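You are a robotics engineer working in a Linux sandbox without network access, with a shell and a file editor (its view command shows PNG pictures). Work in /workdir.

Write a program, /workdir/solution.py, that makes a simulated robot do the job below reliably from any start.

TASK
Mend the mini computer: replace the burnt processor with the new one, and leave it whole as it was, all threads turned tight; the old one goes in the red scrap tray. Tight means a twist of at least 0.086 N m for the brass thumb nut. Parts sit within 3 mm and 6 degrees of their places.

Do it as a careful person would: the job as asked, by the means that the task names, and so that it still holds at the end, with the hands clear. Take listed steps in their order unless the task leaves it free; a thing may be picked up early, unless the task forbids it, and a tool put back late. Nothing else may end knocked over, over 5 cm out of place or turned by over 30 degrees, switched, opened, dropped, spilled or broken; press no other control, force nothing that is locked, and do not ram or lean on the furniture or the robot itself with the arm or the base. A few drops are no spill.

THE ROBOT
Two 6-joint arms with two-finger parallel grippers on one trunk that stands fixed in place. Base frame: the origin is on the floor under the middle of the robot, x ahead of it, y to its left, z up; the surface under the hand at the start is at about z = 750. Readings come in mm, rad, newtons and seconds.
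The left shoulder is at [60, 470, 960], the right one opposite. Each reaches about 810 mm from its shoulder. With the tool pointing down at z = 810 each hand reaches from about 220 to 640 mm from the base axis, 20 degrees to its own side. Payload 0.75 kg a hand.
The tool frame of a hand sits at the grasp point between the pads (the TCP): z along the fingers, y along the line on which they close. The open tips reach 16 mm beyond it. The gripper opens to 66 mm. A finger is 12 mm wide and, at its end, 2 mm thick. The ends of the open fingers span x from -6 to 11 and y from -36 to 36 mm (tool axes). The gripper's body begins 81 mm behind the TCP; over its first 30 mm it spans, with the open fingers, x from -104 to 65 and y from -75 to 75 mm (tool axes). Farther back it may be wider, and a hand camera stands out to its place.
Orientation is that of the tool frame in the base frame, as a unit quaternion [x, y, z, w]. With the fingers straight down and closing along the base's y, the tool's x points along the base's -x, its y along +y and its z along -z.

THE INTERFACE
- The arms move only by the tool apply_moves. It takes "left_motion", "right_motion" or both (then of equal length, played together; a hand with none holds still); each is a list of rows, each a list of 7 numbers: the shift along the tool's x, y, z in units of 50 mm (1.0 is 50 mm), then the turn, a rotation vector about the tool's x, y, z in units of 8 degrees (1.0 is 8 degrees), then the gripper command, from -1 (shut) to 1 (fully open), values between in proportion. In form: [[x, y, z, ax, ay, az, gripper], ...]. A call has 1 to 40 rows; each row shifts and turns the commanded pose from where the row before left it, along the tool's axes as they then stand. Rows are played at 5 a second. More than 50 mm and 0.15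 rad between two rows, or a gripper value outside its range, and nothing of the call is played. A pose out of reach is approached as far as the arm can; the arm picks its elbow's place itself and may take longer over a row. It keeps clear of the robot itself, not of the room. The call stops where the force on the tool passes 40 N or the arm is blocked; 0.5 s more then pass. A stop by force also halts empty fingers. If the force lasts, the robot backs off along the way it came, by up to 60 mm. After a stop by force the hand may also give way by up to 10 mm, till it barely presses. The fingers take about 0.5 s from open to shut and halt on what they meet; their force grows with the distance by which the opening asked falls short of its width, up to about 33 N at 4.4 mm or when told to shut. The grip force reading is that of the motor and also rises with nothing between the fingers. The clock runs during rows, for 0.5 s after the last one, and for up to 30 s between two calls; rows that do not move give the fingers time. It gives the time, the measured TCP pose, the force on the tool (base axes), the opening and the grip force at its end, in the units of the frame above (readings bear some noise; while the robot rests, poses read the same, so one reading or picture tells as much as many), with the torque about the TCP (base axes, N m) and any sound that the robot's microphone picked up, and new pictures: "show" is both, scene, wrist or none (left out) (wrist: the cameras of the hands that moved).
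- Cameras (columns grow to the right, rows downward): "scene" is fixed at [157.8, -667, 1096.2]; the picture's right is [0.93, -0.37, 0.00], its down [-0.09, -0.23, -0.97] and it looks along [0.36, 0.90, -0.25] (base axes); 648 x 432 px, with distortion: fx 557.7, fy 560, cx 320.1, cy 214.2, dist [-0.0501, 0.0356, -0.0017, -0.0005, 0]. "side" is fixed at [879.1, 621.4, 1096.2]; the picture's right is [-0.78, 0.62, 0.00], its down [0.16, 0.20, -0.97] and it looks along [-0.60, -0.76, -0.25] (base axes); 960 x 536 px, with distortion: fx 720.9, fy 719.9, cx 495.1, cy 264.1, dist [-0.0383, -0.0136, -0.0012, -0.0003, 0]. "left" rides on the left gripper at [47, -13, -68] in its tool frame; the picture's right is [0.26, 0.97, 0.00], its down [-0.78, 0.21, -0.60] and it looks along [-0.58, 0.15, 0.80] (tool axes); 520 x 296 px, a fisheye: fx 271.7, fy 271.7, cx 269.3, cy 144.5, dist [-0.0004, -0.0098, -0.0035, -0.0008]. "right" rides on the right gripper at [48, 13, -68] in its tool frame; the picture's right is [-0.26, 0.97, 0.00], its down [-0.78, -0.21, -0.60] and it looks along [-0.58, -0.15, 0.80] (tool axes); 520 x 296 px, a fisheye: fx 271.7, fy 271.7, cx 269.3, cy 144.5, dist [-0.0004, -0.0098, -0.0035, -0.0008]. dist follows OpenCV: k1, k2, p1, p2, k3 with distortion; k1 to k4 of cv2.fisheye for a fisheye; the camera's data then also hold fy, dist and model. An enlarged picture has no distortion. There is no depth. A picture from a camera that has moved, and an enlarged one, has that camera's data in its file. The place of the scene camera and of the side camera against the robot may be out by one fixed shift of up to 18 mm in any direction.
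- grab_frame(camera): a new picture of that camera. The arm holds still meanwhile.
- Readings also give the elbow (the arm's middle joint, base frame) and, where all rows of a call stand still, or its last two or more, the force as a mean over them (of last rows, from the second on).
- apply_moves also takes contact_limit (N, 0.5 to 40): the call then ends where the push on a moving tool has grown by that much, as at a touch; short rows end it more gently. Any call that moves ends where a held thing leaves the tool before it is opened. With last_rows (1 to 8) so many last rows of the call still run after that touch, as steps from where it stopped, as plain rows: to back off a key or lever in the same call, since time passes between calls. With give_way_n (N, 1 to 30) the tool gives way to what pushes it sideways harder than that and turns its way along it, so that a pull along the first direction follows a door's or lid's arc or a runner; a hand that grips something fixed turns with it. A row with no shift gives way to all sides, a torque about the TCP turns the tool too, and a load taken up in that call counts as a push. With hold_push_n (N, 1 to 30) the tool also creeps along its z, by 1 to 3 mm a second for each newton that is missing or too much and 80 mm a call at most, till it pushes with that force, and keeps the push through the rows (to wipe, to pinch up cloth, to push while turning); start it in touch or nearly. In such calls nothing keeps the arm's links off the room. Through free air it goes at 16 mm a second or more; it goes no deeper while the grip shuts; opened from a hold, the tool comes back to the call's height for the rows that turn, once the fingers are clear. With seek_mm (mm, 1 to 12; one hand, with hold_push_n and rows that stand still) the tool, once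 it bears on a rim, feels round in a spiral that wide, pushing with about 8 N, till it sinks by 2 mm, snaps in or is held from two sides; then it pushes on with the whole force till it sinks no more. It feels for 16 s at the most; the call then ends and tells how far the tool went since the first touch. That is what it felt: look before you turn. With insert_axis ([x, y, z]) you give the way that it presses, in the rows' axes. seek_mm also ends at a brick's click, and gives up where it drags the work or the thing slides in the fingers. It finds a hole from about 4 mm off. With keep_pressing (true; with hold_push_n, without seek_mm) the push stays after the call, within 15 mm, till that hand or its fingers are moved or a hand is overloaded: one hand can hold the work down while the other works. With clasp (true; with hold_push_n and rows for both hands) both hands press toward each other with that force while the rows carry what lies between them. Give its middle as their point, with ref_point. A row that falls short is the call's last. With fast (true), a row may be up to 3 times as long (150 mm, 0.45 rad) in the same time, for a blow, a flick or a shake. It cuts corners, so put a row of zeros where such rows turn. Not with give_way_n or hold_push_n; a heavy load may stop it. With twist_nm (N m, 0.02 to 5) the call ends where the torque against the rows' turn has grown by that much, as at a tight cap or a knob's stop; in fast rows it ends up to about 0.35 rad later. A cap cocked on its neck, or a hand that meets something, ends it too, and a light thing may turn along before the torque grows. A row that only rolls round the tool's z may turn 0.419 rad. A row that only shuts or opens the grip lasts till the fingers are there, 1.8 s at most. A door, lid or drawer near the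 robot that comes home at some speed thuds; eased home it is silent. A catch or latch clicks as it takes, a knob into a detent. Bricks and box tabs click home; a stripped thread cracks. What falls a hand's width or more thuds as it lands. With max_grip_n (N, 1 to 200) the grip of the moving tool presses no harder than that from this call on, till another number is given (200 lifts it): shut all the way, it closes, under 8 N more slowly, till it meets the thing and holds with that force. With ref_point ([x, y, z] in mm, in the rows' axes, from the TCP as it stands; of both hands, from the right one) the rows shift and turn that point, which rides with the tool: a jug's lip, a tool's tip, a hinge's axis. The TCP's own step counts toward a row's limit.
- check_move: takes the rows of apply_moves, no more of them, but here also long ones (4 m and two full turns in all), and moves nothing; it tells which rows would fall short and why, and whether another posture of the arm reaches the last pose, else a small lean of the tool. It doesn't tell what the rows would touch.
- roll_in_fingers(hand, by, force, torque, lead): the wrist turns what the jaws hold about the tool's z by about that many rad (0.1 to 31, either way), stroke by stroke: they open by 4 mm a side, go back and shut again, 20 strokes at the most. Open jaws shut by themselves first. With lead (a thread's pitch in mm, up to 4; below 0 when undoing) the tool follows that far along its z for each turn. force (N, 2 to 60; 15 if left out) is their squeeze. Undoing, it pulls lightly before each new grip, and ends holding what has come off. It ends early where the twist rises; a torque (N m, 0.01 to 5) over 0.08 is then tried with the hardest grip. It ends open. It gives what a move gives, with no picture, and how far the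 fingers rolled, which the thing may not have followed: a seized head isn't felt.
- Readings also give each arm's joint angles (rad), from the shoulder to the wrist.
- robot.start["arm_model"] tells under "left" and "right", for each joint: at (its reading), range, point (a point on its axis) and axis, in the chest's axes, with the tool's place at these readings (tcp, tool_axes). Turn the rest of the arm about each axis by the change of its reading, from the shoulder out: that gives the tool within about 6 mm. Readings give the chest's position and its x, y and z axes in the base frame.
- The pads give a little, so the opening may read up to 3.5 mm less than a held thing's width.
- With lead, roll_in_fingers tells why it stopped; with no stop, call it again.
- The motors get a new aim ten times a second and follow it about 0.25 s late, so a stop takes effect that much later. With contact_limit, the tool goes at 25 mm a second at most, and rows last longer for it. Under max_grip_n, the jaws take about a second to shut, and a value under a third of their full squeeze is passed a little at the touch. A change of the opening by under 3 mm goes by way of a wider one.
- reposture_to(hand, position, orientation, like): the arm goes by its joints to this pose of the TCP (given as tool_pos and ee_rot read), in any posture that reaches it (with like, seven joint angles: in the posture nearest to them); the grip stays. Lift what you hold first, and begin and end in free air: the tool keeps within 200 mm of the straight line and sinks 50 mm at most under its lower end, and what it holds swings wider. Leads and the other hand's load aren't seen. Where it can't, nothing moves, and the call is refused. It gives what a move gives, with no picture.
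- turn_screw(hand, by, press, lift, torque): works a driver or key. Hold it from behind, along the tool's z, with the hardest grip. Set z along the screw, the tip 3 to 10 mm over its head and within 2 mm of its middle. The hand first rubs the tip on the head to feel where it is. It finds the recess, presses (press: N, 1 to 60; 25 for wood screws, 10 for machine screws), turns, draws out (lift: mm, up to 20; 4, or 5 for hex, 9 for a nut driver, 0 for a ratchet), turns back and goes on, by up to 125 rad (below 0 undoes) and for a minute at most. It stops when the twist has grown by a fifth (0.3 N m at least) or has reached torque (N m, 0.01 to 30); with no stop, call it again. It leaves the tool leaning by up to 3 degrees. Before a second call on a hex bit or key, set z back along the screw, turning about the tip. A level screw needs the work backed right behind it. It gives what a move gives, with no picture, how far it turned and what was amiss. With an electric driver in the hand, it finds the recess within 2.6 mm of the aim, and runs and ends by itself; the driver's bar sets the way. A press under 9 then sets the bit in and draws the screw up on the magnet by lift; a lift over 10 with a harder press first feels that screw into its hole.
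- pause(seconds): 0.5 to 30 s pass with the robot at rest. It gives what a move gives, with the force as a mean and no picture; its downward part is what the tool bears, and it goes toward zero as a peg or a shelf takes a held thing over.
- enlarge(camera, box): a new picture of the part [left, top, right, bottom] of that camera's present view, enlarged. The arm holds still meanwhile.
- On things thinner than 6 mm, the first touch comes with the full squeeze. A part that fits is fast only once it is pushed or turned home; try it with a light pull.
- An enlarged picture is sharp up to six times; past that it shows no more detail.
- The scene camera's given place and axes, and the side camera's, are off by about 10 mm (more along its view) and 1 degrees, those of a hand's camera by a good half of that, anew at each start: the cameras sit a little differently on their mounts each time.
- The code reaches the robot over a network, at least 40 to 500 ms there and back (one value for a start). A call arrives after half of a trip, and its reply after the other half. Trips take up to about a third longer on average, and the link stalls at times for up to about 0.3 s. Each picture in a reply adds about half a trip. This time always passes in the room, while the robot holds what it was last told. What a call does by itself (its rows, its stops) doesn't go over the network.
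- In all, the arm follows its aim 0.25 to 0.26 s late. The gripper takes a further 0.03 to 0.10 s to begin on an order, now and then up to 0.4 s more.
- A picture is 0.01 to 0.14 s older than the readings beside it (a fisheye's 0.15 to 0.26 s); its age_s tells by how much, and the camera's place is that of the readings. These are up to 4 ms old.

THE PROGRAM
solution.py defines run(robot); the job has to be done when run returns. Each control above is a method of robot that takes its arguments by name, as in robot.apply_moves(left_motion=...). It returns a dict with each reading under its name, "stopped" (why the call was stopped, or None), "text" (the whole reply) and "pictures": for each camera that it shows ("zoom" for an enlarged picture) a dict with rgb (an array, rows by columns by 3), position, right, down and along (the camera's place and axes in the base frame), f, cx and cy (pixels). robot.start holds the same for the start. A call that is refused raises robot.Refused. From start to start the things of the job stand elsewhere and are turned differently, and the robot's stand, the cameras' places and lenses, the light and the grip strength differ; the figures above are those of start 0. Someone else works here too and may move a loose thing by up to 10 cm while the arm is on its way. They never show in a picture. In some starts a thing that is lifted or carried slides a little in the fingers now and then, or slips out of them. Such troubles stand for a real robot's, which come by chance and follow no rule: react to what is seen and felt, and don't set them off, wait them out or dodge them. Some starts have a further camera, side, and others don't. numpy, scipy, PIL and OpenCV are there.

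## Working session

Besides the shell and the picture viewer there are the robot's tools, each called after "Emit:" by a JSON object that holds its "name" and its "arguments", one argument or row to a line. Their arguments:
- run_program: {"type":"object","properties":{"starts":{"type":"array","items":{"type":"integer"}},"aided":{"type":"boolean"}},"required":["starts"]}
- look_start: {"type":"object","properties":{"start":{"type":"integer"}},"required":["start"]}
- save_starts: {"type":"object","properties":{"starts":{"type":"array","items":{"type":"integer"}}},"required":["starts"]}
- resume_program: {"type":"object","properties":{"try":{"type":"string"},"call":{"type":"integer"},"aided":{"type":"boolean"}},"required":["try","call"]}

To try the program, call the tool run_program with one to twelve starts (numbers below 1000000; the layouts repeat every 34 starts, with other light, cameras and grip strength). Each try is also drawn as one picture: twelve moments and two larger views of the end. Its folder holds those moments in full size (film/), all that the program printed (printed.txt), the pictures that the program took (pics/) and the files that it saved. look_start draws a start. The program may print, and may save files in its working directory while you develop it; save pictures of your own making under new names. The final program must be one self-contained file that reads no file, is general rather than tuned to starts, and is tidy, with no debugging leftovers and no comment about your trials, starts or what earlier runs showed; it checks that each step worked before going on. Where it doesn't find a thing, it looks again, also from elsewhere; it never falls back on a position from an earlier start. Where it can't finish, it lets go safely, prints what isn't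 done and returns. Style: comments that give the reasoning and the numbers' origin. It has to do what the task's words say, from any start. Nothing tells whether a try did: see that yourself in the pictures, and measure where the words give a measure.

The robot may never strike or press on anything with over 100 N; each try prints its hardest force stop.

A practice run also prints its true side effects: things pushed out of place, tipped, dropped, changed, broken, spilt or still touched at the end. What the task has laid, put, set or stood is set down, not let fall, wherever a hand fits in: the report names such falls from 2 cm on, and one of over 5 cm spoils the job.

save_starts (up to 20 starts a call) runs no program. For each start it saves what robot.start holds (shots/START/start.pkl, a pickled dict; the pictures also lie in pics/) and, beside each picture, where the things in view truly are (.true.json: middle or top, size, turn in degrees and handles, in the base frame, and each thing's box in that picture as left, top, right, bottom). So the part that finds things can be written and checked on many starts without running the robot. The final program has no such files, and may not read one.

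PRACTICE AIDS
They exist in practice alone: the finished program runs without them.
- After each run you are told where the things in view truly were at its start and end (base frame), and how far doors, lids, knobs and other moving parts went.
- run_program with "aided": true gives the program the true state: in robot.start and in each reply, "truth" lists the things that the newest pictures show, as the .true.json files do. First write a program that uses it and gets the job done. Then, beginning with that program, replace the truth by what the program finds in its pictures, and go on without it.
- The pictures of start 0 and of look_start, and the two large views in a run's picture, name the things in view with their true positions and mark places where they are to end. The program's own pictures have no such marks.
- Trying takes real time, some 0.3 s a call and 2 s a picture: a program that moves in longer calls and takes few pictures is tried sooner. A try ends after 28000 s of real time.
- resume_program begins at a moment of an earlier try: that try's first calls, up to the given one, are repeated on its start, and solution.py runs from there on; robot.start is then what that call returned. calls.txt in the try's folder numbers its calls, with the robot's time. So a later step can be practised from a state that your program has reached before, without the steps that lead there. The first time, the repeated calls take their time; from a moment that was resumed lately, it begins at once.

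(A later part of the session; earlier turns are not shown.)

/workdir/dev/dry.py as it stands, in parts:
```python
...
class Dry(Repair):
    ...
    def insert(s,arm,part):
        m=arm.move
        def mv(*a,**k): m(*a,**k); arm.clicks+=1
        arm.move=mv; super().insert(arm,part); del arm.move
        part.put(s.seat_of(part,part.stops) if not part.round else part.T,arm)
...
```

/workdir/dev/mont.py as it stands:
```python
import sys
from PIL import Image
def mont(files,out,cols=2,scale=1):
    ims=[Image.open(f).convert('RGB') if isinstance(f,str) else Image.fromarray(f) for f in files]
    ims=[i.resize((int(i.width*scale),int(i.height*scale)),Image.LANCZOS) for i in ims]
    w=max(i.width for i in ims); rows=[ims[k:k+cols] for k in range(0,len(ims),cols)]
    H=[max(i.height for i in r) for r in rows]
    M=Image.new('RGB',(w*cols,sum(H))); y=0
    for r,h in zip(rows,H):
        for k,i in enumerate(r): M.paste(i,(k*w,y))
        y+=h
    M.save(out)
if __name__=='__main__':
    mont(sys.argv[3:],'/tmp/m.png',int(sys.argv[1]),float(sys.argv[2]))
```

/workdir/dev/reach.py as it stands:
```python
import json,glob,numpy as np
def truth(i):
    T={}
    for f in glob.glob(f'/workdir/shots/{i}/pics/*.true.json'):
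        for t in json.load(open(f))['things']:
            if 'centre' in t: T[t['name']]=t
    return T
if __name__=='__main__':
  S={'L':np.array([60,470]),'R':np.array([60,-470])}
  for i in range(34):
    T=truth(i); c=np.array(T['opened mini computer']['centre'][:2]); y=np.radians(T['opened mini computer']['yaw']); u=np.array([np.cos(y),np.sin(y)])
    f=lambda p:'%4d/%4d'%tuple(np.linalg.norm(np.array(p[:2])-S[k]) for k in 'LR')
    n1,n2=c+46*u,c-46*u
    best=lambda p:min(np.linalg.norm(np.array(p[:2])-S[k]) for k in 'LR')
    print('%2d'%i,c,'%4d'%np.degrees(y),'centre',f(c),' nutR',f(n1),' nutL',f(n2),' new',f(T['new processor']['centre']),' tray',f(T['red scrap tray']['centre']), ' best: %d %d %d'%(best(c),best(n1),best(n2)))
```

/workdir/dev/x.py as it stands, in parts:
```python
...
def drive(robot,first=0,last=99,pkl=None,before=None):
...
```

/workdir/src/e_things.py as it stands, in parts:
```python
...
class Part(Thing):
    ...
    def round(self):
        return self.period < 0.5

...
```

```bash
cd /workdir; cat src/g_planning.py src/h_handling.py
```

```text
# ----------------------------------------------------------------------------
# Choosing places
# ----------------------------------------------------------------------------

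REACH = 585.0       # from the shoulder, fingers straight down and high enough to carry a part over the posts


def tipped(lean):
    """A tool that stands on its fingertips at the origin, leaning so that they point away from the robot."""
    return pointing_down((0, 0, 0), 0, -lean) @ pose((-TIP_X, 0, -TIP))


def placed(points, x, y, yaw):
    """The points of a thing (n by 2) for each of many poses."""
    c, s = np.cos(yaw)[:, None], np.sin(yaw)[:, None]
    return np.stack([x[:, None] + c * points[:, 0] - s * points[:, 1], y[:, None] + s * points[:, 0] + c * points[:, 1]], -1)


class Planning(Looking):
    def stud_reach(self, x, y, yaw):
        studs = placed(np.array([(-STUD_X, 0), (STUD_X, 0)]), *np.atleast_1d(x, y, yaw))
        return self.left.distance(studs).max(1)

    def slide_goal(self, cost):
        """The pose that the computer can be slid to in a straight line, at the least cost(x, y, yaw) and well clear of all."""
        room = self.bench.room([(thing, 8 if thing is self.rest else 0) for thing in self.standing(self.computer)])
        start = np.r_[self.computer.T[:2, 3], yaw_of(self.computer.T)]
        shifts = np.arange(-240, 241, 6.0)
        steps = np.stack(np.meshgrid(shifts, shifts, np.arange(-90, 91, 6) * DEG), -1).reshape(-1, 3)
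        costs = cost(*(start + steps).T)
        cheap = np.argsort(costs)[:20000]
        steps, costs, outline = steps[cheap], costs[cheap], border(*CASE, 17)
        clearance = np.array([room(placed(outline, *(start + share * steps).T)).min(1) for share in np.linspace(0, 1, 8)])
        best = np.argmin(costs + 0.6 * (np.maximum(14 - clearance, 0) ** 2).sum(0))
        if clearance[:, best].min() < min(0, clearance[0, best] - 4):
            raise Trouble("there is no room to slide the computer")
        x, y, yaw = start + steps[best]
        return flat(x, y, self.bench.height, yaw)

    def work_place(self):
        """Nuts can be turned only with the fingers straight down; turning drags the computer by up to 15 mm."""
        (x0, y0), yaw0 = self.computer.T[:2, 3], yaw_of(self.computer.T)
        return self.slide_goal(lambda x, y, yaw: np.hypot(x - x0, y - y0) + 70 * np.abs(yaw - yaw0)
                               + 4 * np.maximum(self.stud_reach(x, y, yaw) - (REACH - 25), 0))

    def bare_places(self, arm, part, twists, cost):
        """Level poses for the held part with bare bench round it and the fingers, the cheapest by cost(places) first."""
        room = self.bench.room([(thing, 18 if thing is self.computer else 8) for thing in self.standing(part)])
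        x, y, twist = (a.ravel() for a in np.meshgrid(np.arange(280, 640, 8.0), np.arange(-300, 760, 8.0), twists))
        yaw = np.arctan2(y - arm.chain.shoulder[1], x - arm.chain.shoulder[0]) + twist - heading(inv(part.local))
        clearance = room(placed(patch(0, 0, max(part.size[0], 26), part.opening + 10, 14), x, y, yaw)).min(1)
        costs = cost(np.c_[x, y]) + 25 * np.abs(twist) - 3 * np.minimum(clearance, 22)
        for k in np.argsort(costs):
            if clearance[k] >= 6 and np.isfinite(costs[k]):
                yield flat(x[k], y[k], self.bench.height, yaw[k])

    def holding(self, arm, part, place):
        """The tool pose that puts the held part at the place, or None. Beyond REACH the part is tipped onto its near edge."""
        for lean in np.arange(0, 26, 5) * DEG:      # at 25 degrees a processor's middle is 8 mm up
            R = turn(lean * np.cross((*unit(place[:2, 3] - arm.chain.shoulder[:2]), 0), (0, 0, 1)))
            T = pose(place[:3, 3], R @ place[:3, :3])
            T = raised(T, place[2, 3] - apply(T, part.underside())[:, 2].min()) @ inv(part.local)
            if arm.joints_for(T) is not None and arm.joints_for(raised(T, 45)) is not None:
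                return T
        return None

    def first_fit(self, arm, part, places):
        for place, _ in zip(places, range(400)):
            T = self.holding(arm, part, place)
            if T is not None and self.headroom(arm, T, -99, margin=5, gap=4) <= 0:
                return place
        raise Trouble(f"there is no room to set {part.name} down")

    def parking(self, arm, part):
        """A place near the computer, but not on the way back to where the computer stood."""
        way = np.linspace(self.computer.T[:2, 3], self.home[:2, 3], 5)

        def cost(places):
            apart = np.linalg.norm(places[:, None] - way, axis=-1).min(1)
            reach = arm.distance(places)
            return np.where((reach > 280) & (reach < REACH - 25) & (apart > 120 + part.size[0] / 2), apart + 0.3 * reach, np.inf)

        return self.first_fit(arm, part, self.bare_places(arm, part, np.arange(-80, 81, 20) * DEG, cost))

    def hand_over(self, arm, part):
        """A place that both arms reach with as little lean as can be."""
        def cost(places):
            reach = np.maximum(self.left.distance(places), self.right.distance(places))
            return np.where(reach < REACH + 90, 2 * np.maximum(reach, REACH - 20), np.inf)

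        return self.first_fit(arm, part, self.bare_places(arm, part, np.arange(-30, 31, 15) * DEG, cost))

    def grip_among(self, arm, thing, grips, places, lift=30):
        """Of the grips (lists for ever more lean), the one with the least twist that has reach and room at all places."""
        def works(grip):
            return (all(arm.joints_for(raised(T @ grip, height)) is not None for T in places for height in (0, lift))
                    and self.headroom(arm, thing.T @ grip, -99, 1, 1, but=(thing, thing.carrier, self.rest)) <= 0)

        for choice in grips:
            good = list(filter(works, choice))
            if good:
                return min(good, key=lambda grip: max(abs(arm.twist(T @ grip)) for T in places))
        return None


# ----------------------------------------------------------------------------
# Taking, putting, sliding and screwing
# ----------------------------------------------------------------------------

STROKE = 2.7        # the wrist rolls to 3.05 rad either way
WALL = 3.2


class Handling(Planning):
    def seat_of(self, part, height=0.0):
        return self.computer.T @ raised(part.seat, height)

    def misfit(self, part):
        """How far the part lies beside its seat (at its worst corner), how high above it, and how tilted."""
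        T = inv(self.seat_of(part)) @ part.T
        corners = np.zeros((1, 3)) if part.round else np.c_[rectangle(0, 0, *part.size[:2] * 0.85), np.zeros(4)]
        return np.linalg.norm((apply(T, corners) - corners)[:, :2], axis=1).max(), T[2, 3], tilt_of(T)

    def check(self, arm, *things):
        """Looks at the things, with the computer if they ride on it."""
        if things[0].carrier is self.computer:
            things = (self.computer, *things)
        if not self.see(arm, *things):
            raise Trouble(f"{things[-1].name} isn't seen where it should be")

    def approach(self, arm, thing, grip, clear, beside):
        """Brings the open fingers to just over the grip (a tool pose in the thing's frame); from clear up they touch nothing."""
        self.travel(arm, raised(thing.T @ grip, clear + 22))
        self.check(arm, thing)
        for _ in range(3):
            arm.settle(raised(thing.T @ grip, clear + 4), beside, 3)
            self.check(arm, thing)
            if np.hypot(*(arm.T - thing.T @ grip)[:2, 3]) < beside + 0.3:
                break

    def grip_on(self, arm, part):
        """Where to grip a part: across its y, from the side that suits the wrist both here and at the seat."""
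        step = part.period if part.round or (part is self.old and part.carrier is None) else np.pi
        leans = np.arange(0, 21, 5) * DEG if part is self.old and part.carrier is None else [0]
        grips = [[flat(0, 0, 0, yaw) @ pose((part.grip[0], 0, part.grip[1] + 4 * np.sin(lean))) @ tipped(lean)
                  for yaw in np.arange(0, 2 * np.pi - 0.01, step)] for lean in leans]
        grip = self.grip_among(arm, part, grips, [part.T] if part.round or part is self.old else [part.T, self.seat_of(part)])
        if grip is None:
            raise Trouble(f"the {arm.side} hand can't get at {part.name}")
        return grip

    def take(self, arm, part):
        """Grips a part and lifts it clear of its pins or guides."""
        chip = part in (self.old, self.new)
        seated = part.carrier is self.computer
        # In the socket the fingertips have to land on its ledge, which ends 2.8 mm beyond the processor.
        arm.opening = 42 if chip and seated else part.opening
        grip = self.grip_on(arm, part)
        self.approach(arm, part, grip, part.size[2] - part.grip[1], 1.2 if chip and seated else 1.6)
        goal = part.T @ grip
        if chip and (seated or part.T[2, 3] < self.bench.height + REST_HEIGHT / 2):
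            arm.bear_down(goal)         # it is only 4 mm thick: the fingertips go right down to what it lies on
        else:
            arm.settle(raised(goal, -0.3), 2, 1.1 if chip else 1.8, touching=True)
        if arm.T[2, 3] - goal[2, 3] > 2.6:
            raise Trouble(f"the fingers didn't get down beside {part.name}")
        arm.grip(0)
        if not part.fits(arm.gap):
            raise Trouble(f"the fingers didn't close on {part.name}")
        part.put(part.T, arm)
        part.fast = False
        arm.move(raised(arm.T, part.catch + 7 if seated else 12), speed=25, touching=True)
        self.check(arm, part)

    def let_go(self, arm, part, carrier):
        part.put(part.T, carrier)
        arm.grip(part.opening)
        arm.move(raised(arm.T, part.size[2] - part.grip[1] + 15), speed=50)
        self.check(arm, part)

    def set_down(self, arm, part, choose):
        """Sets the held part down at choose(arm, part), asked again once the place has been seen from close by."""
        place = choose(arm, part)
        for _ in range(4):
            self.travel(arm, raised(self.holding(arm, part, place), 26))
            view = self.view(arm)
            if not self.spot(view, part):
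                raise Trouble(f"{part.name} isn't seen in the fingers")
            self.bench.note(self.behind(view), anew=True)
            if self.bench.room([])(apply(place, part.underside())).min() > 0:
                break
            place = choose(arm, part)
        self.lower(arm, part, place)

    def lower(self, arm, part, place):
        goal = self.holding(arm, part, place)
        if goal is None:
            raise Trouble(f"the {arm.side} arm can't reach the place for {part.name}")
        arm.move(raised(goal, 5), speed=60)
        if arm.bear_down(goal) > 6:
            raise Trouble(f"something is in the way of {part.name}")
        part.put(flat(*part.T[:2, 3], min(part.T[2, 3], place[2, 3] + 1), yaw_of(part.T)), arm)
        self.let_go(arm, part, None)

    def insert(self, arm, part):
        """Lines the held part up over its seat by eye, and lowers it. It goes on only if it is seen to have entered."""
        def tool(height):
            if not part.round:
                return self.seat_of(part, height) @ inv(part.local)
            T = self.seat_of(part, height)
            return T @ flat(0, 0, 0, -arm.twist(T @ inv(part.local))) @ inv(part.local)

        self.travel(arm, tool(part.catch + 14))
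        self.check(arm, self.computer, part)
        clicks = arm.clicks
        for _ in range(12):
            arm.settle(tool(part.catch + 4), 0.8 * part.play, 2)
            self.check(arm, self.computer, part)
            if self.misfit(part)[0] > part.play:
                continue
            arm.move(tool(part.catch - 4), speed=20, touching=True)
            self.check(arm, self.computer, part)
            beside, height, _ = self.misfit(part)
            if beside < part.play + 0.5 and height < max(part.catch - 1.2, 1.5):
                break
            arm.move(raised(arm.T, 8), speed=30)
        else:
            raise Trouble(f"{part.name} doesn't go onto its seat")
        # The bracket is fast only once it has been pressed home, which is heard.
        for depth in (3, 6, 10, 14, None):
            if self.misfit(part)[1] < part.stops + 1.3 and (part is not self.bracket or arm.clicks > clicks):
                part.fast = not part.round
                return
            if depth is None:
                raise Trouble(f"{part.name} doesn't go all the way down")
            arm.move(tool(part.stops - depth), speed=20, touching=True)
            self.check(arm, self.computer, part)

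    def wall_grip(self, arm, goal):
        """A grip on a long wall of the case, between the sockets and a corner, and how far toward the goal it serves."""
        start = level(self.computer.T)
        sites = [flat(a * 63, b * (CASE[1] - WALL) / 2, BOARD + 3) for a, b in CORNERS]
        grips = [[site @ flat(0, 0, 4 * np.sin(lean), yaw) @ tipped(lean) for site in sites for yaw in (0, np.pi)]
                 for lean in np.arange(0, 31, 5) * DEG]
        for share in (1, 0.7, 0.4):
            way = [between(start, goal, part) for part in np.linspace(0, share, 4)]
            near = [[grip for grip in choice if max(abs(arm.twist(T @ grip)) for T in way) < 2.2] for choice in grips]
            grip = self.grip_among(arm, self.computer, near, way, 75)
            if grip is not None:
                return grip, way[-1]
        raise Trouble("the computer is out of reach")

    def slide(self, goal):
        """Draws the computer over the bench by its wall."""
        arm, computer = self.left, self.computer
        arm.opening = 14
        grip, goal = self.wall_grip(arm, goal)
        self.approach(arm, computer, grip, RIM - BOARD - 3, 1.8)
        arm.settle(computer.T @ grip, 2, 1.5, touching=True)
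        arm.grip(0)
        if not 0.8 < arm.gap < WALL + 1:
            raise Trouble("the fingers didn't close on the case's wall")
        held = inv(arm.T) @ computer.T
        way = [between(level(computer.T), goal, share) for share in np.linspace(0.1, 1, 10)]
        way[-1][:3, 3] += 4 * unit(way[-1][:3, 3] - way[-2][:3, 3])     # its drag holds the arm back by about this
        try:
            arm.move(*[T @ inv(held) for T in way], speed=45, touching=True)
        finally:
            computer.put(flat(*(arm.T @ held)[:2, 3], self.bench.height, yaw_of(arm.T @ held)))
        arm.grip(14)
        arm.move(raised(arm.T, 40), speed=60)
        self.check(arm, computer)

    def grip_nut(self, arm, nut, roll):
        """With the fingers open round a nut: rolls to the start of a stroke, centres the wrist's axis on it, and grips."""
        arm.insist(arm.roll(roll))
        self.check(arm, nut)
        goal = self.computer.T @ pointing_down(nut.local[:3, 3] + (0, 0, nut.grip[1] + TIP), heading(inv(self.computer.T) @ arm.T))
        off = arm.T[:3, 3] - goal[:3, 3]
        if np.hypot(*off[:2]) > 1.0 or abs(off[2]) > 1.6:
            arm.settle(goal, 1.0, 1.6, tries=4)
        arm.grip(0)
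        if not nut.fits(arm.gap):
            raise Trouble("the fingers didn't close on the thumb nut")

    def around_nut(self, arm, nut):
        arm.opening = nut.opening
        grip = self.grip_on(arm, nut)
        self.approach(arm, nut, grip, nut.size[2] - nut.grip[1], 1.6)
        arm.settle(nut.T @ grip, 2, 1.6, touching=True)

    def comes_off(self, arm, nut):
        """Tries the gripped nut with a short lift. If the thread still holds it, the hand goes down again."""
        low = arm.T
        nut.put(nut.T, arm)
        try:
            arm.move(raised(low, 6), speed=20, touching=True)
            if self.see(arm, self.computer, nut) and self.misfit(nut)[1] > nut.stops + 2:
                return True
            arm.move(low, speed=20, touching=True)
        except Trouble:
            pass
        nut.put(self.seat_of(nut, nut.stops), self.computer)
        return False

    def unscrew(self, arm, nut):
        """Turns a nut off its stud, and ends holding it. A stroke raises it by 0.6 mm."""
        self.around_nut(arm, nut)
        for _ in range(14):
            self.grip_nut(arm, nut, STROKE)
            nut.fast = False
            nearly_free = self.misfit(nut)[1] > nut.stops - 0.5
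            arm.insist(arm.roll(-STROKE))
            if nearly_free and self.comes_off(arm, nut):
                return arm.move(raised(arm.T, nut.catch), speed=25, touching=True)
            arm.grip(nut.opening)
        raise Trouble("the thumb nut doesn't come off")

    def tighten(self, arm, nut):
        """With the fingers open round a nut on its stud: runs it down in quick strokes, and ends in slow steps.

        The wrist's own friction adds up to 0.13 N m to the reading, so three readings over 0.22 mean more than the
        0.086 asked for. The fingers slip at about 0.3 N m, which does the thread no harm.
        """
        snug, firm, enough = False, 0, 0.22
        for _ in range(16):
            self.grip_nut(arm, nut, -STROKE)
            seated = self.misfit(nut)[1] < 2.3
            if snug and seated and firm == 0:
                enough = max(enough - 0.02, 0.17)       # a weak grip slips sooner
            snug = (snug or bool(arm.roll(STROKE, twist_nm=0.12))) and seated
            while snug and firm < 3 and arm.rolled < STROKE:
                arm.insist(arm.roll(arm.rolled + 0.22, 0.11))
                firm += arm.resistance > enough
            arm.grip(nut.opening)
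            if firm == 3:
                arm.move(raised(arm.T, 22), speed=50)
                nut.fast = True
                return self.check(arm, nut)
        raise Trouble("the thumb nut doesn't get tight")
```

```bash
cd /workdir; cat src/i_job.py; cat dev/x.py dev/dry.py dev/v.py
```

```text
# ----------------------------------------------------------------------------
# The job
# ----------------------------------------------------------------------------

class Repair(Handling):
    """Each step goes by where the things are, so it can be begun again after a mishap."""

    def __init__(self, robot):
        super().__init__(robot)
        self.arm = self.left    # the one at work; the other keeps out of its way
        self.ready = set()      # the arms whose errors have been measured
        self.home = None        # where the computer stood
        self.corner = None      # the corner of the socket that the yellow triangle belongs in

    def steps(self):
        parts = [self.bracket, *self.nuts, self.bar, self.sink]
        steps = [("find the computer and the new processor", self.get_ready), ("bring the computer within reach", self.bring_near)]
        steps += [(f"take out {part.name}", self.take_out, part) for part in parts]
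        steps += [("note how the processor lies", self.note_corner, self.old), (f"take out {self.old.name}", self.take_out, self.old)]
        steps += [(f"put in {part.name}", self.put_in, part) for part in (self.new, *parts[::-1])]
        return steps + [("slide the computer back", self.slide_back), (f"put {self.old.name} in the tray", self.scrap, self.old)]

    def get_ready(self):
        for arm in (self.right, self.left):
            self.learn_eye(arm)
        self.withdraw(self.right)
        self.find(self.left, self.computer, 3)
        self.calibrate(self.left, 3)
        self.survey(self.left)
        self.ready.add(self.left)
        self.home = self.computer.T

    def switch_to(self, arm):
        """Clears the other arm out of the way, and measures this one's errors if that is still to do."""
        if arm is not self.arm:
            self.withdraw(self.arm)
            self.arm = arm
        if arm not in self.ready:
            self.calibrate(arm, 3, anchored=True)
            self.ready.add(arm)

    def within_reach(self, margin):
        return self.stud_reach(*self.computer.T[:2, 3], yaw_of(self.computer.T)) < REACH - margin

    def bring_near(self):
        """Slides the computer to where the left hand can turn both nuts."""
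        start = self.computer.T
        for margin in (5, 0, -3, -5):
            if self.within_reach(margin):
                break
            self.slide(self.work_place())
        if np.linalg.norm(self.computer.T[:2, 3] - start[:2, 3]) > 60:
            self.calibrate(self.left, 0.7)      # the arm's errors change with its posture
        if not self.within_reach(-8):
            raise Trouble("the computer can't be brought within reach")

    def astray(self, x, y, yaw):
        """How far the computer would be from where it stood, 1 degree counting as 2 mm."""
        return np.hypot(x - self.home[0, 3], y - self.home[1, 3]) + 2 * np.abs(wrap(yaw - yaw_of(self.home))) / DEG

    def slide_back(self):
        for near in (25, 30, 35, 45):
            if self.astray(*self.computer.T[:2, 3], yaw_of(self.computer.T)) < near:
                return
            self.slide(self.slide_goal(lambda *place: 3 * self.astray(*place)))
        raise Trouble("the computer isn't back in its place")

    def take_out(self, part):
        if part.carrier is self.computer:
            self.unscrew(self.arm, part) if part.round else self.take(self.arm, part)
        if part.carrier is self.arm:
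            self.set_down(self.arm, part, self.parking)

    def read_corner(self, part):
        """Looks at a processor from straight above, where its yellow triangle shows whichever way it lies."""
        self.arm.opening = FULL_OPENING
        for distance, swing in ((150, 0), (170, 0.6), (170, -0.6)):
            self.gaze(self.arm, part.middle, distance, swing, 10 * DEG)
            view = self.view(self.arm)
            if part.carrier is self.computer:
                self.spot(view, self.computer)
            if self.spot(view, part):
                corner = self.marked_corner(view, part)
                if corner is not None:
                    return corner
        raise Trouble(f"the mark on {part.name} isn't seen")

    def note_corner(self, part):
        self.corner = self.read_corner(part)

    def align_axes(self, part):
        """Turns the new processor's frame so that its seat is the one with the triangle where the old one's was."""
        part.local = part.local @ flat(0, 0, 0, (self.read_corner(part) - self.corner) * np.pi / 2)

    def sits(self, part):
        if part.carrier is not self.computer:
            return False
        beside, height, tilt = self.misfit(part)
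        return beside < 2.4 and height < part.stops + 1.6 and tilt < 4 * DEG

    def put_in(self, part):
        arm = self.arm
        if part is self.new and part.carrier is not arm:
            self.align_axes(part)
        if part.round and self.sits(part):
            if not part.fast:
                self.around_nut(arm, part)
                self.tighten(arm, part)
        elif not (self.sits(part) and (part.fast or part is not self.bracket)):
            if part.carrier is not arm:
                self.take(arm, part)
            self.insert(arm, part)
            if part.round:
                part.put(part.T, self.computer)
                arm.grip(part.opening)
                self.tighten(arm, part)
            else:
                self.let_go(arm, part, self.computer)
            if part is self.new:
                self.align_axes(part)
        if not self.sits(part):
            raise Trouble(f"{part.name} doesn't sit in its place")

    def in_tray(self, part):
        return part.carrier is None and np.all(np.abs(apply(inv(self.tray.T), part.middle) - (0, 0, 6)) < (32, 25, 7))

    def scrap(self, part):
        """Puts the burnt processor in the tray. Where no arm reaches both, it changes hands by way of the bench."""
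        if not self.tray.known:
            self.switch_to(self.right)
            self.find(self.right, self.tray)
        if self.in_tray(part):
            return
        arm, other = sorted((self.left, self.right), key=lambda arm: max(arm.distance(self.tray.middle), REACH + 30))
        if part.carrier is other or (part.carrier is None and not self.can_take(arm, part)):
            self.switch_to(other)
            if part.carrier is not other:
                self.take(other, part)
            self.set_down(other, part, self.hand_over)
        self.switch_to(arm)
        if part.carrier is not arm:
            self.take(arm, part)
        self.gaze(arm, self.tray.middle, 200)
        self.check(arm, part, self.tray)
        place = flat(*self.tray.T[:2, 3], self.bench.height + TRAY_FLOOR, arm.bearing(self.tray.middle) - heading(inv(part.local)))
        self.travel(arm, raised(self.holding(arm, part, place), 32))
        self.check(arm, part, self.tray)
        self.lower(arm, part, pose(self.tray.T[:3, 3] - place[:3, 3] + (0, 0, TRAY_FLOOR)) @ place)
        if not self.in_tray(part):
            raise Trouble(f"{part.name} isn't in the tray")

    def can_take(self, arm, part):
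        arm.opening = part.opening
        try:
            self.grip_on(arm, part)
        except Trouble:
            return False
        return arm.distance(part.middle) < REACH + 95

    def free_fingers(self, arm):
        """Opens the fingers, unless they still hold their load."""
        load = self.load(arm)
        arm.run([arm.row()])
        if load and not (arm.opening == 0 and load.fits(arm.gap)):
            load.put(load.T)
            load.doubt = 30
        if arm.opening == 0 and not self.load(arm):
            arm.grip(arm.gap + 8)

    def refind(self, arm, thing):
        """Looks at where a thing should be, and seeks it if it isn't there."""
        for swing in (0, 0.6):
            self.gaze(arm, thing.middle, 150 + thing.size[0] / 2, swing)
            view = self.view(arm)
            if thing.carrier is self.computer:
                self.spot(view, self.computer, [thing])
            if self.spot(view, thing):
                return
        thing.put(flat(*thing.T[:2, 3], self.bench.height, yaw_of(thing.T)))
        thing.doubt = 110       # someone may have moved it by 10 cm
        self.find(arm, thing)

    def recover(self, part=None):
        """After a mishap: finds out anew where the computer and the part are."""
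        arm = self.arm
        self.free_fingers(arm)
        if arm not in self.ready:
            return
        if self.load(arm):
            self.set_down(arm, self.load(arm), self.parking)
        before = self.computer.T
        self.refind(arm, self.computer)
        if self.astray(*before[:2, 3], yaw_of(before)) < 30 and np.linalg.norm((self.computer.T - before)[:2, 3]) > 25:
            self.home = self.computer.T     # where someone else has put it, it may stay
        if part:
            self.refind(arm, part)
        if part is self.old and self.bracket.fast:
            if self.tray.known:
                self.refind(arm, self.tray)
        elif part:
            self.bring_near()

    def attempt(self, step, *parts):
        for tries in range(7):
            try:
                if tries:
                    self.recover(*parts)
                return step(*parts)
            except (Trouble, self.robot.Refused) as trouble:
                print(f"Setback: {trouble}.")
        raise Trouble("it failed seven times")
"""dev harness: logging wrappers round the real program"""
from v import *
import v as _v, os, json, time, functools, traceback
LOG=open('log.txt','a') if os.path.basename(os.path.dirname(os.getcwd()))=='runs' else sys.stdout
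depth=[0]
def log(*a): print(' '*depth[0]+' '.join(str(x) for x in a),file=LOG,flush=True)
class Rec:
    def __init__(s,robot): s.robot=robot; s.start=robot.start; s.n=0; s.t=0; s.Refused=robot.Refused; s.truth=robot.start.get('truth'); s.pics=0
    def __getattr__(s,name):
        f=getattr(s.robot,name)
        def call(**k):
            r=f(**k); s.n+=1; s.t=r.get('time_s',s.t); s.pics+=name in('enlarge','grab_frame')
            if r.get('truth'): s.truth=r['truth']
            extra=[l[:200] for l in r['text'].split('\n') if not l.startswith(('time_s','left_','right_','stops so far','chest','left joints','right joints'))]
            if extra and name not in('enlarge','grab_frame'): log('##',s.n,name,{a:b for a,b in k.items() if 'motion' not in a},extra)
            return r
        return call
def tr(robot,*names): return [(t['name'][:9],t['centre'],t['yaw'],t['tilt']) for t in robot.truth or [] if 'yaw' in t and 'centre' in t and any(n in t['name'] for n in names)]
def brief(a):
    if isinstance(a,Thing): return a.name[4:] if a.name[0]=='t' else 'nut%d'%(a.seat[0,3]>0)
    if isinstance(a,Arm): return a.side[0].upper()
    if isinstance(a,np.ndarray) and a.shape==(4,4): return '%s@%.0f'%(a[:3,3].round(1),(yaw_of(a) if a[2,2]>0 else heading(a))/DEG)
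    if isinstance(a,(View,Fit)): return type(a).__name__
    if isinstance(a,float): return '%.2f'%a
    if isinstance(a,(tuple,list)): return '('+','.join(brief(x) for x in a)+')'
    if callable(a): return getattr(a,'__name__','f')
    return str(a)
def six(g): return '%s %s'%(g[:3].round(1),(g[3:]/DEG).round(1))
def wrapm(cls,name,make):
    for c in cls.__mro__:
        if name in c.__dict__: setattr(c,name,functools.wraps(c.__dict__[name])(make(c.__dict__[name]))); return
def traced(f):
    def g(s,*a,**k):
        log('>',s.robot.n,'t%.0f'%s.robot.t,f.__name__,*map(brief,a),*['%s=%s'%(x,brief(y)) for x,y in k.items()]); depth[0]+=1
        try: r=f(s,*a,**k)
        except Trouble as e: log('TROUBLE',e); raise
        finally: depth[0]-=1
        if r is not None: log('<',f.__name__,brief(r))
        return r
    return g
PEND=[None]; SAVE=dict(views=True,pickles=True)
def flush():
    if PEND[0]:
        n,v,items=PEND[0]; PEND[0]=None
        im=draw(v.picture,[(sh,inv(v.camera)@T) for sh,T in items],[(a,inv(v.camera)@b) for a,b,_ in v.hiders])
        cv2.putText(im,str(n),(3,15),0,.5,(0,255,255)); cv2.imwrite('%03d_v.jpg'%n,im[...,::-1],[cv2.IMWRITE_JPEG_QUALITY,88])
def state_of(J): 
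    c=copy.copy(J); c.robot=None; return c
def dump(J,f,extra):
    r=J.robot; J.robot=J.left.robot=J.right.robot=None
    keep=[(a,a.reply,a.lens.maps) for a in(J.left,J.right)]
    for a,_,_ in keep: a.reply={k:x for k,x in a.reply.items() if k not in('pictures','truth','arm_model')}; a.lens.maps={}
    try: pickle.dump((r.n,J,extra),open(f,'wb'))
    finally:
        J.robot=J.left.robot=J.right.robot=r
        for a,x,m in keep: a.reply=x
def viewing(f):
    def g(s,arm,*a,**k):
        flush(); v=f(s,arm,*a,**k); PEND[0]=(s.robot.n,v,[]); s.robot.seen=v
        if SAVE['pickles']:
            p=v.picture; pickle.dump(dict(jpg=cv2.imencode('.png',p.rgb)[1],lens={k:getattr(p,k) for k in('f','centre','model','dist','cast')},camera=v.camera,tool=arm.T,gap=arm.gap,side=arm.side,q=arm.q,
              things=[(t.local,s.things.index(t.carrier) if isinstance(t.carrier,Thing) else t.carrier and t.carrier.side) for t in s.things],truth=s.robot.truth,bench=s.bench.height),open('%03d_v.pkl'%s.robot.n,'wb'))
        return v
    return g
def fitting(f):
    def g(s,view,thing,T,shift,angle,but=()):
        t=time.process_time(); r=f(s,view,thing,T,shift,angle,but); more=''
        if isinstance(thing.carrier,Arm): more='hand '+six(gap_between(inv(pointing_down((0,0,0))),inv(thing.carrier.T)@r.T))
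        if isinstance(thing,Part) and s.computer.known and np.linalg.norm((inv(s.computer.T@thing.seat)@r.T)[:3,3])<40:
            D=inv(s.computer.T@thing.seat)@r.T; more+=' SEAT %s tilt %.1f yaw %.1f'%(D[:3,3].round(1),tilt_of(D)/DEG,0 if thing.round else yaw_of(D)/DEG)
        if thing is s.computer: more='at '+brief(r.T)
        log(s.robot.n,'fit',brief(thing),'%.2f/%d'%(r.score,r.count),'' if r.good else 'BAD',six(gap_between(T,r.T)),more,'%.1fs'%(time.process_time()-t))
        if PEND[0] and PEND[0][1].picture is view.picture: PEND[0][2].append((s.whole(thing,but),r.T))
        return r
    return g
def moving(f):
    def g(a,*goals,**k):
        try: return f(a,*goals,**k)
        finally:
            r=a.reply; e=a.T[:3,3]-goals[-1][:3,3]
            log(a.robot.n,'move',brief(goals[-1]),'err',e.round(1),(turn_of(a.T[:3,:3]@goals[-1][:3,:3].T)/DEG).round(1),'F',r[a.side+'_force'],*(['gap',a.gap] if a.opening==0 else []))
    return g
def gripping(f):
    def g(a,o):
        z=a.T[:3,3]; f(a,o); log(a.robot.n,'grip',o,'->',a.gap,'moved',(a.T[:3,3]-z).round(1))
    return g
def rolling(f):
    def g(a,*x,**k):
        r=f(a,*x,**k); log(a.robot.n,'roll',*map(brief,x),k,'-> %.3f'%a.rolled,a.reply[a.side+'_torque'],'gap',a.gap); return r
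    return g
def calibrating(f):
    def g(s,arm,*a,**k):
        try: return f(s,arm,*a,**k)
        finally: log('offsets',arm.offsets/DEG,brief(s.computer.T))
    return g
def searching(f):
    def g(*a,**k):
        t=time.process_time(); r=f(*a,**k); log('search',[(brief(T),round(x,2)) for T,x in r],'%.1fs'%(time.process_time()-t)); return r
    return g
def locating(f):
    def g(views,shape,*a,**k):
        r=f(views,shape,*a,**k)
        if 'finger' in shape.tags: log('fingers %.2f'%r.score,six(gap_between(np.eye(4),r.T)))
        return r
    return g
def keeping(f):
    def g(s,*a,**k):
        dump(s,'job_%03d.pkl'%s.robot.n,None); return f(s,*a,**k)
    return g
def instrument():
    top=_v.__dict__.get('Repair',Looking)
    wrapm(top,'view',viewing); wrapm(top,'overview',viewing); wrapm(top,'fit',fitting); wrapm(top,'calibrate',calibrating)
    wrapm(Arm,'move',moving); wrapm(Arm,'grip',gripping); wrapm(Arm,'roll',rolling)
    _v.search=searching(_v.search); _v.locate=locating(_v.locate)
    for n in 'learn_eye calibrate hunt find survey withdraw take set_down let_go insert unscrew tighten slide scrap recover attempt parking work_place hand_over marked_corner press_home'.split(): wrapm(top,n,traced)
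    wrapm(top,'attempt',keeping)
def job(robot,f):
    robot.n,s,_=pickle.load(open(f,'rb')); s.robot=s.left.robot=s.right.robot=robot
    for a in(s.left,s.right): a.take(robot.start)
    return s
def reload(f,J=None):
    """a saved view, with the beliefs at its time"""
    d=pickle.load(open(f,'rb')); L=d['lens']
    p=Picture(dict(rgb=cv2.imdecode(d['jpg'],1),f=L['f'][0],fy=L['f'][1],cx=L['centre'][0],cy=L['centre'][1],model=L['model'],dist=L['dist'],right=[1,0,0],down=[0,1,0],along=[0,0,1],position=[0,0,0]),L['cast'])
    class Rb: start=pickle.load(open('/workdir/shots/0/start.pkl','rb')); n=0; t=0
    J=J or _v.__dict__.get('Repair',Looking)(Rb); J.bench.height=d['bench']
    class A(Arm):
        def __init__(s): s.side=d['side']
        T=d['tool']
    hand=A()
    for t,(local,c) in zip(J.things,d['things']): t.local=local; t.carrier=J.things[c] if isinstance(c,int) else c and hand
    return J,View(p,d['camera'],[(fingers(d['gap']),d['tool'],1.0)]),d
def bench_map(J,scale=2):
    b=J.bench; im=np.repeat((b.wood*200).astype(np.uint8)[...,None],3,2); im[b.beyond,2]=255
    for t in J.standing(): im[b.under(t,0),:2]=(255,0)
    return cv2.resize(im[::-1,::-1],None,fx=scale,fy=scale,interpolation=cv2.INTER_NEAREST)
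def drive(robot,first=0,last=99,pkl=None,before=None):
    instrument(); robot=Rec(robot); J=job(robot,pkl) if pkl else Repair(robot); t0=time.time(); robot.t=robot.start['time_s']
    try:
        if before: before(J)
        for k,(name,step,*a) in list(enumerate(J.steps()))[first:last]:
            log('=== step',k,name,'call',robot.n,'t',robot.t); J.attempt(step,*a)
            if k==0: cv2.imwrite('map.png',bench_map(J)[...,::-1])
        dump(J,'job_%03d.pkl'%robot.n,None); print('done')
    except Exception: print('step',k,name,traceback.format_exc().split('\n')[-2]); log(traceback.format_exc())
    flush(); print('sim',robot.t,'pics',robot.pics,'real %.0f'%(time.time()-t0))
    return J
"""offline dry run of the planning with an ideal robot and no pictures"""
import sys; sys.path.insert(0,'/workdir/dev')
from v import *
import v as V, time, traceback
from reach import truth
class Rb:
    start=pickle.load(open('/workdir/shots/0/start.pkl','rb')); Refused=KeyError
def follow(a,path,**k):
    a.q=a.aim=path[-1].copy(); a.far=max(getattr(a,'far',0),a.distance(a.T[:3,3])); return None
Arm.follow=follow; Arm.run=lambda a,*x,**k:None
Arm.bear_down=lambda a,g:(a.move(g),0)[1]
class Dry(Repair):
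    def see(s,*a): return True
    def view(s,*a): return None
    def spot(s,*a): return True
    def behind(s,*a): return None
    def calibrate(s,arm,*a,**k):
        for d,sw,p in ((290,0,0),(230,50,10),(230,-55,-12),(180,0,-15),(170,-10,12)): s.gaze(arm,s.computer.middle,d,sw*DEG,p*DEG)
    def marked_corner(s,*a): return 0
    def unscrew(s,arm,nut): s.around_nut(arm,nut); nut.put(nut.T,arm); arm.opening=0; arm.move(raised(arm.T,24))
    def tighten(s,arm,nut): nut.put(s.seat_of(nut),s.computer); arm.move(raised(arm.T,22)); nut.fast=True
    def take(s,arm,part): arm.gap=part.size[1]-.5; super().take(arm,part)
    def insert(s,arm,part):
        m=arm.move
        def mv(*a,**k): m(*a,**k); arm.clicks+=1
        arm.move=mv; super().insert(arm,part); del arm.move
        part.put(s.seat_of(part,part.stops) if not part.round else part.T,arm)
    def slide(s,goal):
        s.left.gap=3; a=s.computer.T; super().slide(goal); b=s.computer.T
        s.notes.append('slide %d/%d'%(np.linalg.norm((b-a)[:2,3]),wrap(yaw_of(b)-yaw_of(a))/DEG))
    def hand_over(s,*a):
        p=super().hand_over(*a); s.notes.append('over %d %d'%(s.left.distance(p[:3,3]),s.right.distance(p[:3,3]))); return p
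def build(i,rng=None):
    T=truth(i); J=Dry(Rb); J.notes=[]; b=J.bench; b.note=lambda *a,**k:None
    def at(n,z=750): return flat(*T[n]['centre'][:2],z,T[n]['yaw']*DEG)
    J.computer.put(at('opened mini computer')); J.rest.put(at('chip rest')); J.new.put(at('new processor',762)); J.tray.put(at('red scrap tray'))
    cx,cy=(713,188) if i==31 else (T['red scrap tray']['centre'][0]+198,T['red scrap tray']['centre'][1]+298)
    if 'microfibre cloth' in T: cx,cy=T['microfibre cloth']['centre'][:2]
    edge=cx-378; w=(b.x>edge)&(b.y>cy-560)&(b.y<cy+640)
    w&=~((b.x>cx-103)&(abs(b.y-cy)<155)); w&=~((b.x>cx-120)&(abs(b.y-cy-305)<160)); w&=~((b.x>cx-55)&(abs(b.y-cy+273)<88)); w&=b.x<cx
    b.wood=w.astype(np.float32); b.beyond=b.x<edge
    if rng is not None:
        t=[J.computer,J.rest,J.tray][rng.integers(3)]
        for _ in range(200):
            a=rng.uniform(0,7); P=pose(np.r_[np.cos(a),np.sin(a),0]*rng.uniform(50,100))@t.T
            if b.room([(o,10) for o in J.standing(t,J.new)])(apply(P,t.underside())).min()>4: t.put(P); break
        J.new.put(raised(J.rest.T,12)); J.notes.append('moved '+t.name[4:])
    J.ready={J.left}; J.home=J.computer.T; J.withdraw(J.right)
    return J
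def go(i,rng=None,show=False):
    J=build(i,rng); t=time.time(); res='ok'
    try:
        for k,(name,step,*a) in enumerate(J.steps()):
            if k: step(*a)
            if k==1: J.notes.append('studs %d'%J.stud_reach(*J.computer.T[:2,3],yaw_of(J.computer.T))[0])
            if k==8: J.snap=picture(J)
    except Exception as e: res='FAIL %s: %s'%(name,e if isinstance(e,Trouble) else traceback.format_exc()); J.snap=picture(J)
    print(i,res,J.notes,'%.0fs'%(time.time()-t),flush=True); return J
def picture(J):
    b=J.bench; im=np.repeat((b.wood*200).astype(np.uint8)[...,None],3,2)
    for t in J.standing(): im[b.under(t,0),:2]=(255,0)
    return np.ascontiguousarray(im[::-1,::-1])
if __name__=='__main__':
    seed=int(sys.argv[1]); I=[int(x) for x in sys.argv[2:]] or range(34)
    ims=[go(i,np.random.default_rng(seed*100+i) if seed else None).snap for i in I]
    mont(ims,'/tmp/m.png',4,1)
import sys,glob,pickle; sys.path.insert(0,'/workdir/dev')
for f in sorted(glob.glob('/workdir/src/[a-y]_*.py')): exec(compile(open(f).read(),f,'exec'),globals())
from mont import mont
def draw(pic,items,hid=(),scale=1,col=None):
    im=cv2.resize(pic.rgb,None,fx=scale,fy=scale,interpolation=cv2.INTER_CUBIC)
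    cols=[(255,0,0),(0,255,255),(255,255,0),(255,0,255),(0,255,0),(255,128,0)]
    for k,(sh,T) in enumerate(items):
        P,t,st=sh.edges(inv(T)[:3,3]); V=apply(T,P); ok=np.ones(len(P),bool)
        for s2,T2 in list(items)+list(hid): ok&=~s2.hides(inv(T2)[:3,3],apply(inv(T2),V))
        u=pic.project(V); ok&=pic.holds(u,0)
        for p in (u[ok]+.5)*scale-.5: cv2.circle(im,(int(p[0]*16+.5),int(p[1]*16+.5)),int(16*.6),col or cols[k%6],-1,cv2.LINE_AA,4)
    return im
def rect(pic,T,z,x,y,res,grid=10):
    X,Y=np.meshgrid(np.arange(x[0],x[1],res),np.arange(y[1],y[0],-res))
    u=pic.project(apply(T,np.stack([X,Y,0*X+z],-1))); im=pic.sample(u,pic.rgb); im[~pic.holds(u,0)]=0
    if grid:
        o=im.copy()
        for g in range(int(np.ceil(x[0]/grid))*grid,int(x[1]),grid):
            c=round((g-x[0])/res); cv2.line(o,(c,0),(c,o.shape[0]),(255,255,0),1); cv2.putText(im,str(g),(c+1,10),0,.35,(255,255,0)); cv2.putText(o,str(g),(c+1,10),0,.35,(255,255,0))
        for g in range(int(np.ceil(y[0]/grid))*grid,int(y[1]),grid):
            c=round((y[1]-g)/res); cv2.line(o,(0,c),(o.shape[1],c),(255,255,0),1); cv2.putText(im,str(g),(0,c-1),0,.35,(255,255,0)); cv2.putText(o,str(g),(0,c-1),0,.35,(255,255,0))
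        im=cv2.addWeighted(im,.7,o,.3,0)
    return im
def pnp(pic,P,u,T0):
    from scipy.optimize import least_squares
    r=least_squares(lambda s:(pic.project(apply(nudge(T0,s),P))-u).ravel(),np.zeros(6),x_scale=[1,1,1,.01,.01,.01])
    return nudge(T0,r.x),np.abs(r.fun).max()
def rd(r,h): return pose(r[h+'_tool_pos'],Rotation.from_quat(r[h+'_ee_rot']).as_matrix())
np.set_printoptions(precision=2,suppress=True,linewidth=200)
```

```bash
cd /workdir; cat > solution.py <<'E'
import sys; sys.path.insert(0,'/workdir/dev')
from x import *
def run(robot): drive(robot)
E
timeout 560 python dev/dry.py 0 2>&1 | cut -c1-220
```

```text
0 ok ['slide 73/0', 'studs 553', 'slide 79/0', 'over 613 512'] 7s
1 ok ['slide 71/-11', 'studs 565', 'slide 76/12', 'over 516 565'] 7s
2 ok ['slide 59/-30', 'studs 556', 'slide 55/29', 'over 523 558'] 6s
3 ok ['studs 569'] 5s
4 FAIL put the burnt processor in the tray: the right hand can't get a view of [425. 152. 788.] ['studs 521', 'over 526 533'] 5s
5 FAIL put the burnt processor in the tray: the right hand can't get a view of [451. 179. 788.] ['studs 510'] 5s
6 ok ['studs 561', 'over 565 516'] 5s
7 ok ['slide 37/0', 'studs 555', 'slide 37/0', 'over 617 517'] 6s
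8 FAIL bring the computer within reach: the computer can't be brought within reach ['slide 103/-29', 'slide 17/0', 'slide 12/0', 'slide 12/0'] 2s
9 ok ['studs 476', 'over 565 487'] 5s
10 ok ['studs 571', 'over 616 622'] 5s
11 ok ['slide 44/-12', 'studs 556', 'slide 52/12', 'over 669 479'] 6s
12 ok ['slide 42/-17', 'studs 555', 'slide 47/18', 'over 593 489'] 5s
13 ok ['studs 521', 'over 566 472'] 5s
14 ok ['slide 76/0', 'studs 559', 'slide 69/0', 'over 512 561'] 6s
15 ok ['slide 108/-41', 'studs 579', 'slide 114/42', 'over 538 585'] 7s
16 ok ['slide 59/0', 'studs 553', 'slide 63/0', 'over 644 444'] 6s
17 FAIL slide the computer back: the left arm can't reach [417. -12. 785.] ['slide 120/-29', 'studs 573'] 6s
18 FAIL put the burnt processor in the tray: the right hand can't get a view of [499.  96. 788.] ['slide 52/0', 'studs 552', 'slide 45/0', 'over 569 563'] 6s
19 FAIL put in the new processor: the left hand can't get at the new processor ['slide 146/-65', 'studs 577'] 4s
20 FAIL put the burnt processor in the tray: the right hand can't get a view of [479. 132. 788.] ['studs 547', 'over 578 572'] 5s
21 FAIL put the burnt processor in the tray: the right arm can't reach [310. 123. 850.] ['studs 553', 'over 562 527'] 4s
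22 FAIL put the burnt processor in the tray: the right hand can't get a view of [471.  97. 788.] ['slide 30/-18', 'studs 557', 'slide 36/17', 'over 569 563'] 4s
23 FAIL put the burnt processor in the tray: the right hand can't get a view of [484. 123. 788.] ['slide 34/0', 'studs 553', 'slide 38/0', 'over 578 572'] 5s
24 ok ['slide 37/0', 'studs 555', 'slide 37/0', 'over 458 581'] 5s
25 ok ['slide 88/0', 'studs 582', 'slide 88/0', 'over 487 565'] 7s
26 FAIL put the burnt processor in the tray: the right arm can't reach [259. 141. 838.] ['studs 479', 'over 551 530'] 3s
27 FAIL put the burnt processor in the tray: the right hand can't get a view of [430. 134. 788.] ['studs 534', 'over 536 515'] 4s
28 ok ['slide 50/0', 'studs 555', 'slide 55/0', 'over 512 561'] 5s
29 FAIL put the burnt processor in the tray: the right hand can't get a view of [416. 131. 788.] ['studs 527'] 4s
30 ok ['slide 72/-11', 'studs 556', 'slide 77/12', 'over 613 512'] 6s
31 ok ['studs 463'] 3s
32 ok ['studs 568', 'over 437 603'] 4s
33 ok ['studs 517', 'over 543 508'] 4s
```

```bash
cd /workdir; python dev/dry.py 0 8 17 19 25 15 21 26 5 2>&1 | cut -c1-220; cat dev/reach.py; python - <<'E'
import sys; sys.path.insert(0,'/workdir/dev')
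from reach import truth
import numpy as np
for i in range(34):
    T=truth(i); f=lambda n:(np.round(T[n]['centre'][:2]).astype(int).tolist(),round(T[n]['yaw']))
    t=np.array(T['red scrap tray']['centre'][:2]);r=np.array(T['chip rest']['centre'][:2])
    print(i,f('opened mini computer'),f('chip rest'),f('red scrap tray'),'tray L/R %d %d'%(np.hypot(*(t-(60,470))),np.hypot(*(t-(60,-470)))),'rest L %d'%np.hypot(*(r-(60,470))))
E
```

```text
8 FAIL bring the computer within reach: the computer can't be brought within reach ['slide 103/-29', 'slide 17/0', 'slide 12/0', 'slide 12/0'] 2s
17 FAIL slide the computer back: the left arm can't reach [417. -12. 785.] ['slide 120/-29', 'studs 573'] 5s
19 FAIL put in the new processor: the left hand can't get at the new processor ['slide 146/-65', 'studs 577'] 3s
25 ok ['slide 88/0', 'studs 582', 'slide 88/0', 'over 487 565'] 6s
15 ok ['slide 108/-41', 'studs 579', 'slide 114/42', 'over 538 585'] 6s
21 FAIL put the burnt processor in the tray: the right arm can't reach [310. 123. 850.] ['studs 553', 'over 562 527'] 5s
26 FAIL put the burnt processor in the tray: the right arm can't reach [259. 141. 838.] ['studs 479', 'over 551 530'] 5s
5 FAIL put the burnt processor in the tray: the right hand can't get a view of [451. 179. 788.] ['studs 510'] 4s
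import json,glob,numpy as np
def truth(i):
    T={}
    for f in glob.glob(f'/workdir/shots/{i}/pics/*.true.json'):
        for t in json.load(open(f))['things']:
            if 'centre' in t: T[t['name']]=t
    return T
if __name__=='__main__':
  S={'L':np.array([60,470]),'R':np.array([60,-470])}
  for i in range(34):
    T=truth(i); c=np.array(T['opened mini computer']['centre'][:2]); y=np.radians(T['opened mini computer']['yaw']); u=np.array([np.cos(y),np.sin(y)])
    f=lambda p:'%4d/%4d'%tuple(np.linalg.norm(np.array(p[:2])-S[k]) for k in 'LR')
    n1,n2=c+46*u,c-46*u
    best=lambda p:min(np.linalg.norm(np.array(p[:2])-S[k]) for k in 'LR')
    print('%2d'%i,c,'%4d'%np.degrees(y),'centre',f(c),' nutR',f(n1),' nutL',f(n2),' new',f(T['new processor']['centre']),' tray',f(T['red scrap tray']['centre']), ' best: %d %d %d'%(best(c),best(n1),best(n2)))
0 ([471, 51], -78) ([424, 281], -105) ([515, -160], -90) tray L/R 777 550 rest L 410
1 ([419, -42], -133) ([385, 161], -116) ([465, -260], -90) tray L/R 834 456 rest L 448
2 ([469, 30], -108) ([400, 189], -74) ([465, -210], -90) tray L/R 791 481 rest L 441
3 ([452, 75], -149) ([406, 260], -79) ([465, -160], -90) tray L/R 748 510 rest L 404
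4 ([425, 152], -79) ([322, 311], -119) ([415, -60], -90) tray L/R 637 542 rest L 306
5 ([451, 179], -99) ([391, 360], -91) ([465, -60], -90) tray L/R 667 576 rest L 348
6 ([441, 93], -103) ([391, 302], -92) ([465, -110], -90) tray L/R 707 541 rest L 371
7 ([461, 72], -98) ([492, 271], -58) ([515, -160], -90) tray L/R 777 550 rest L 475
8 ([459, -49], -64) ([451, 173], -83) ([515, -260], -90) tray L/R 860 501 rest L 491
9 ([329, 122], -91) ([470, 255], -84) ([415, -110], -90) tray L/R 680 505 rest L 462
10 ([333, 13], -91) ([381, 189], -109) ([396, -162], -174) tray L/R 715 455 rest L 426
11 ([430, 44], -79) ([453, 220], -105) ([515, -210], -90) tray L/R 818 524 rest L 465
12 ([416, 42], -60) ([457, 217], -101) ([465, -160], -90) tray L/R 748 510 rest L 470
13 ([374, 102], -87) ([400, 277], -118) ([378, -58], -179) tray L/R 616 520 rest L 390
14 ([470, 63], -106) ([412, 211], -94) ([465, -160], -90) tray L/R 748 510 rest L 437
15 ([475, -61], -96) ([414, 175], -121) ([515, -260], -90) tray L/R 860 501 rest L 460
16 ([426, 27], -85) ([377, 222], -60) ([465, -160], -90) tray L/R 748 510 rest L 402
17 ([468, -84], -108) ([384, 156], -120) ([465, -260], -90) tray L/R 834 456 rest L 451
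18 ([505, 96], -123) ([488, 270], -109) ([515, -110], -90) tray L/R 737 580 rest L 472
19 ([505, -80], -58) ([492, 168], -55) ([515, -260], -90) tray L/R 860 501 rest L 527
20 ([479, 132], -138) ([431, 337], -118) ([515, -110], -90) tray L/R 737 580 rest L 394
21 ([444, 108], -101) ([422, 342], -102) ([465, -110], -90) tray L/R 707 541 rest L 383
22 ([465, 97], -65) ([449, 253], -93) ([515, -110], -90) tray L/R 737 580 rest L 445
23 ([484, 129], -61) ([420, 314], -119) ([515, -110], -90) tray L/R 737 580 rest L 392
24 ([393, 19], -101) ([411, 213], -105) ([415, -210], -90) tray L/R 767 440 rest L 435
25 ([400, -73], -115) ([398, 119], -75) ([415, -260], -90) tray L/R 811 412 rest L 487
26 ([399, 137], -132) ([360, 342], -79) ([415, -110], -90) tray L/R 680 505 rest L 326
27 ([430, 134], -85) ([437, 284], -94) ([415, -110], -90) tray L/R 680 505 rest L 420
28 ([450, 44], -100) ([415, 252], -90) ([465, -160], -90) tray L/R 748 510 rest L 416
29 ([416, 131], -84) ([313, 366], -79) ([415, -60], -90) tray L/R 637 542 rest L 273
30 ([468, 41], -72) ([434, 248], -119) ([515, -160], -90) tray L/R 777 550 rest L 434
31 ([410, 211], -91) ([569, 204], -106) ([433, 13], 40) tray L/R 589 610 rest L 574
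32 ([361, 10], -125) ([381, 189], -107) ([415, -210], -90) tray L/R 767 440 rest L 426
33 ([383, 124], -66) ([319, 329], -94) ([415, -60], -90) tray L/R 637 542 rest L 294
```

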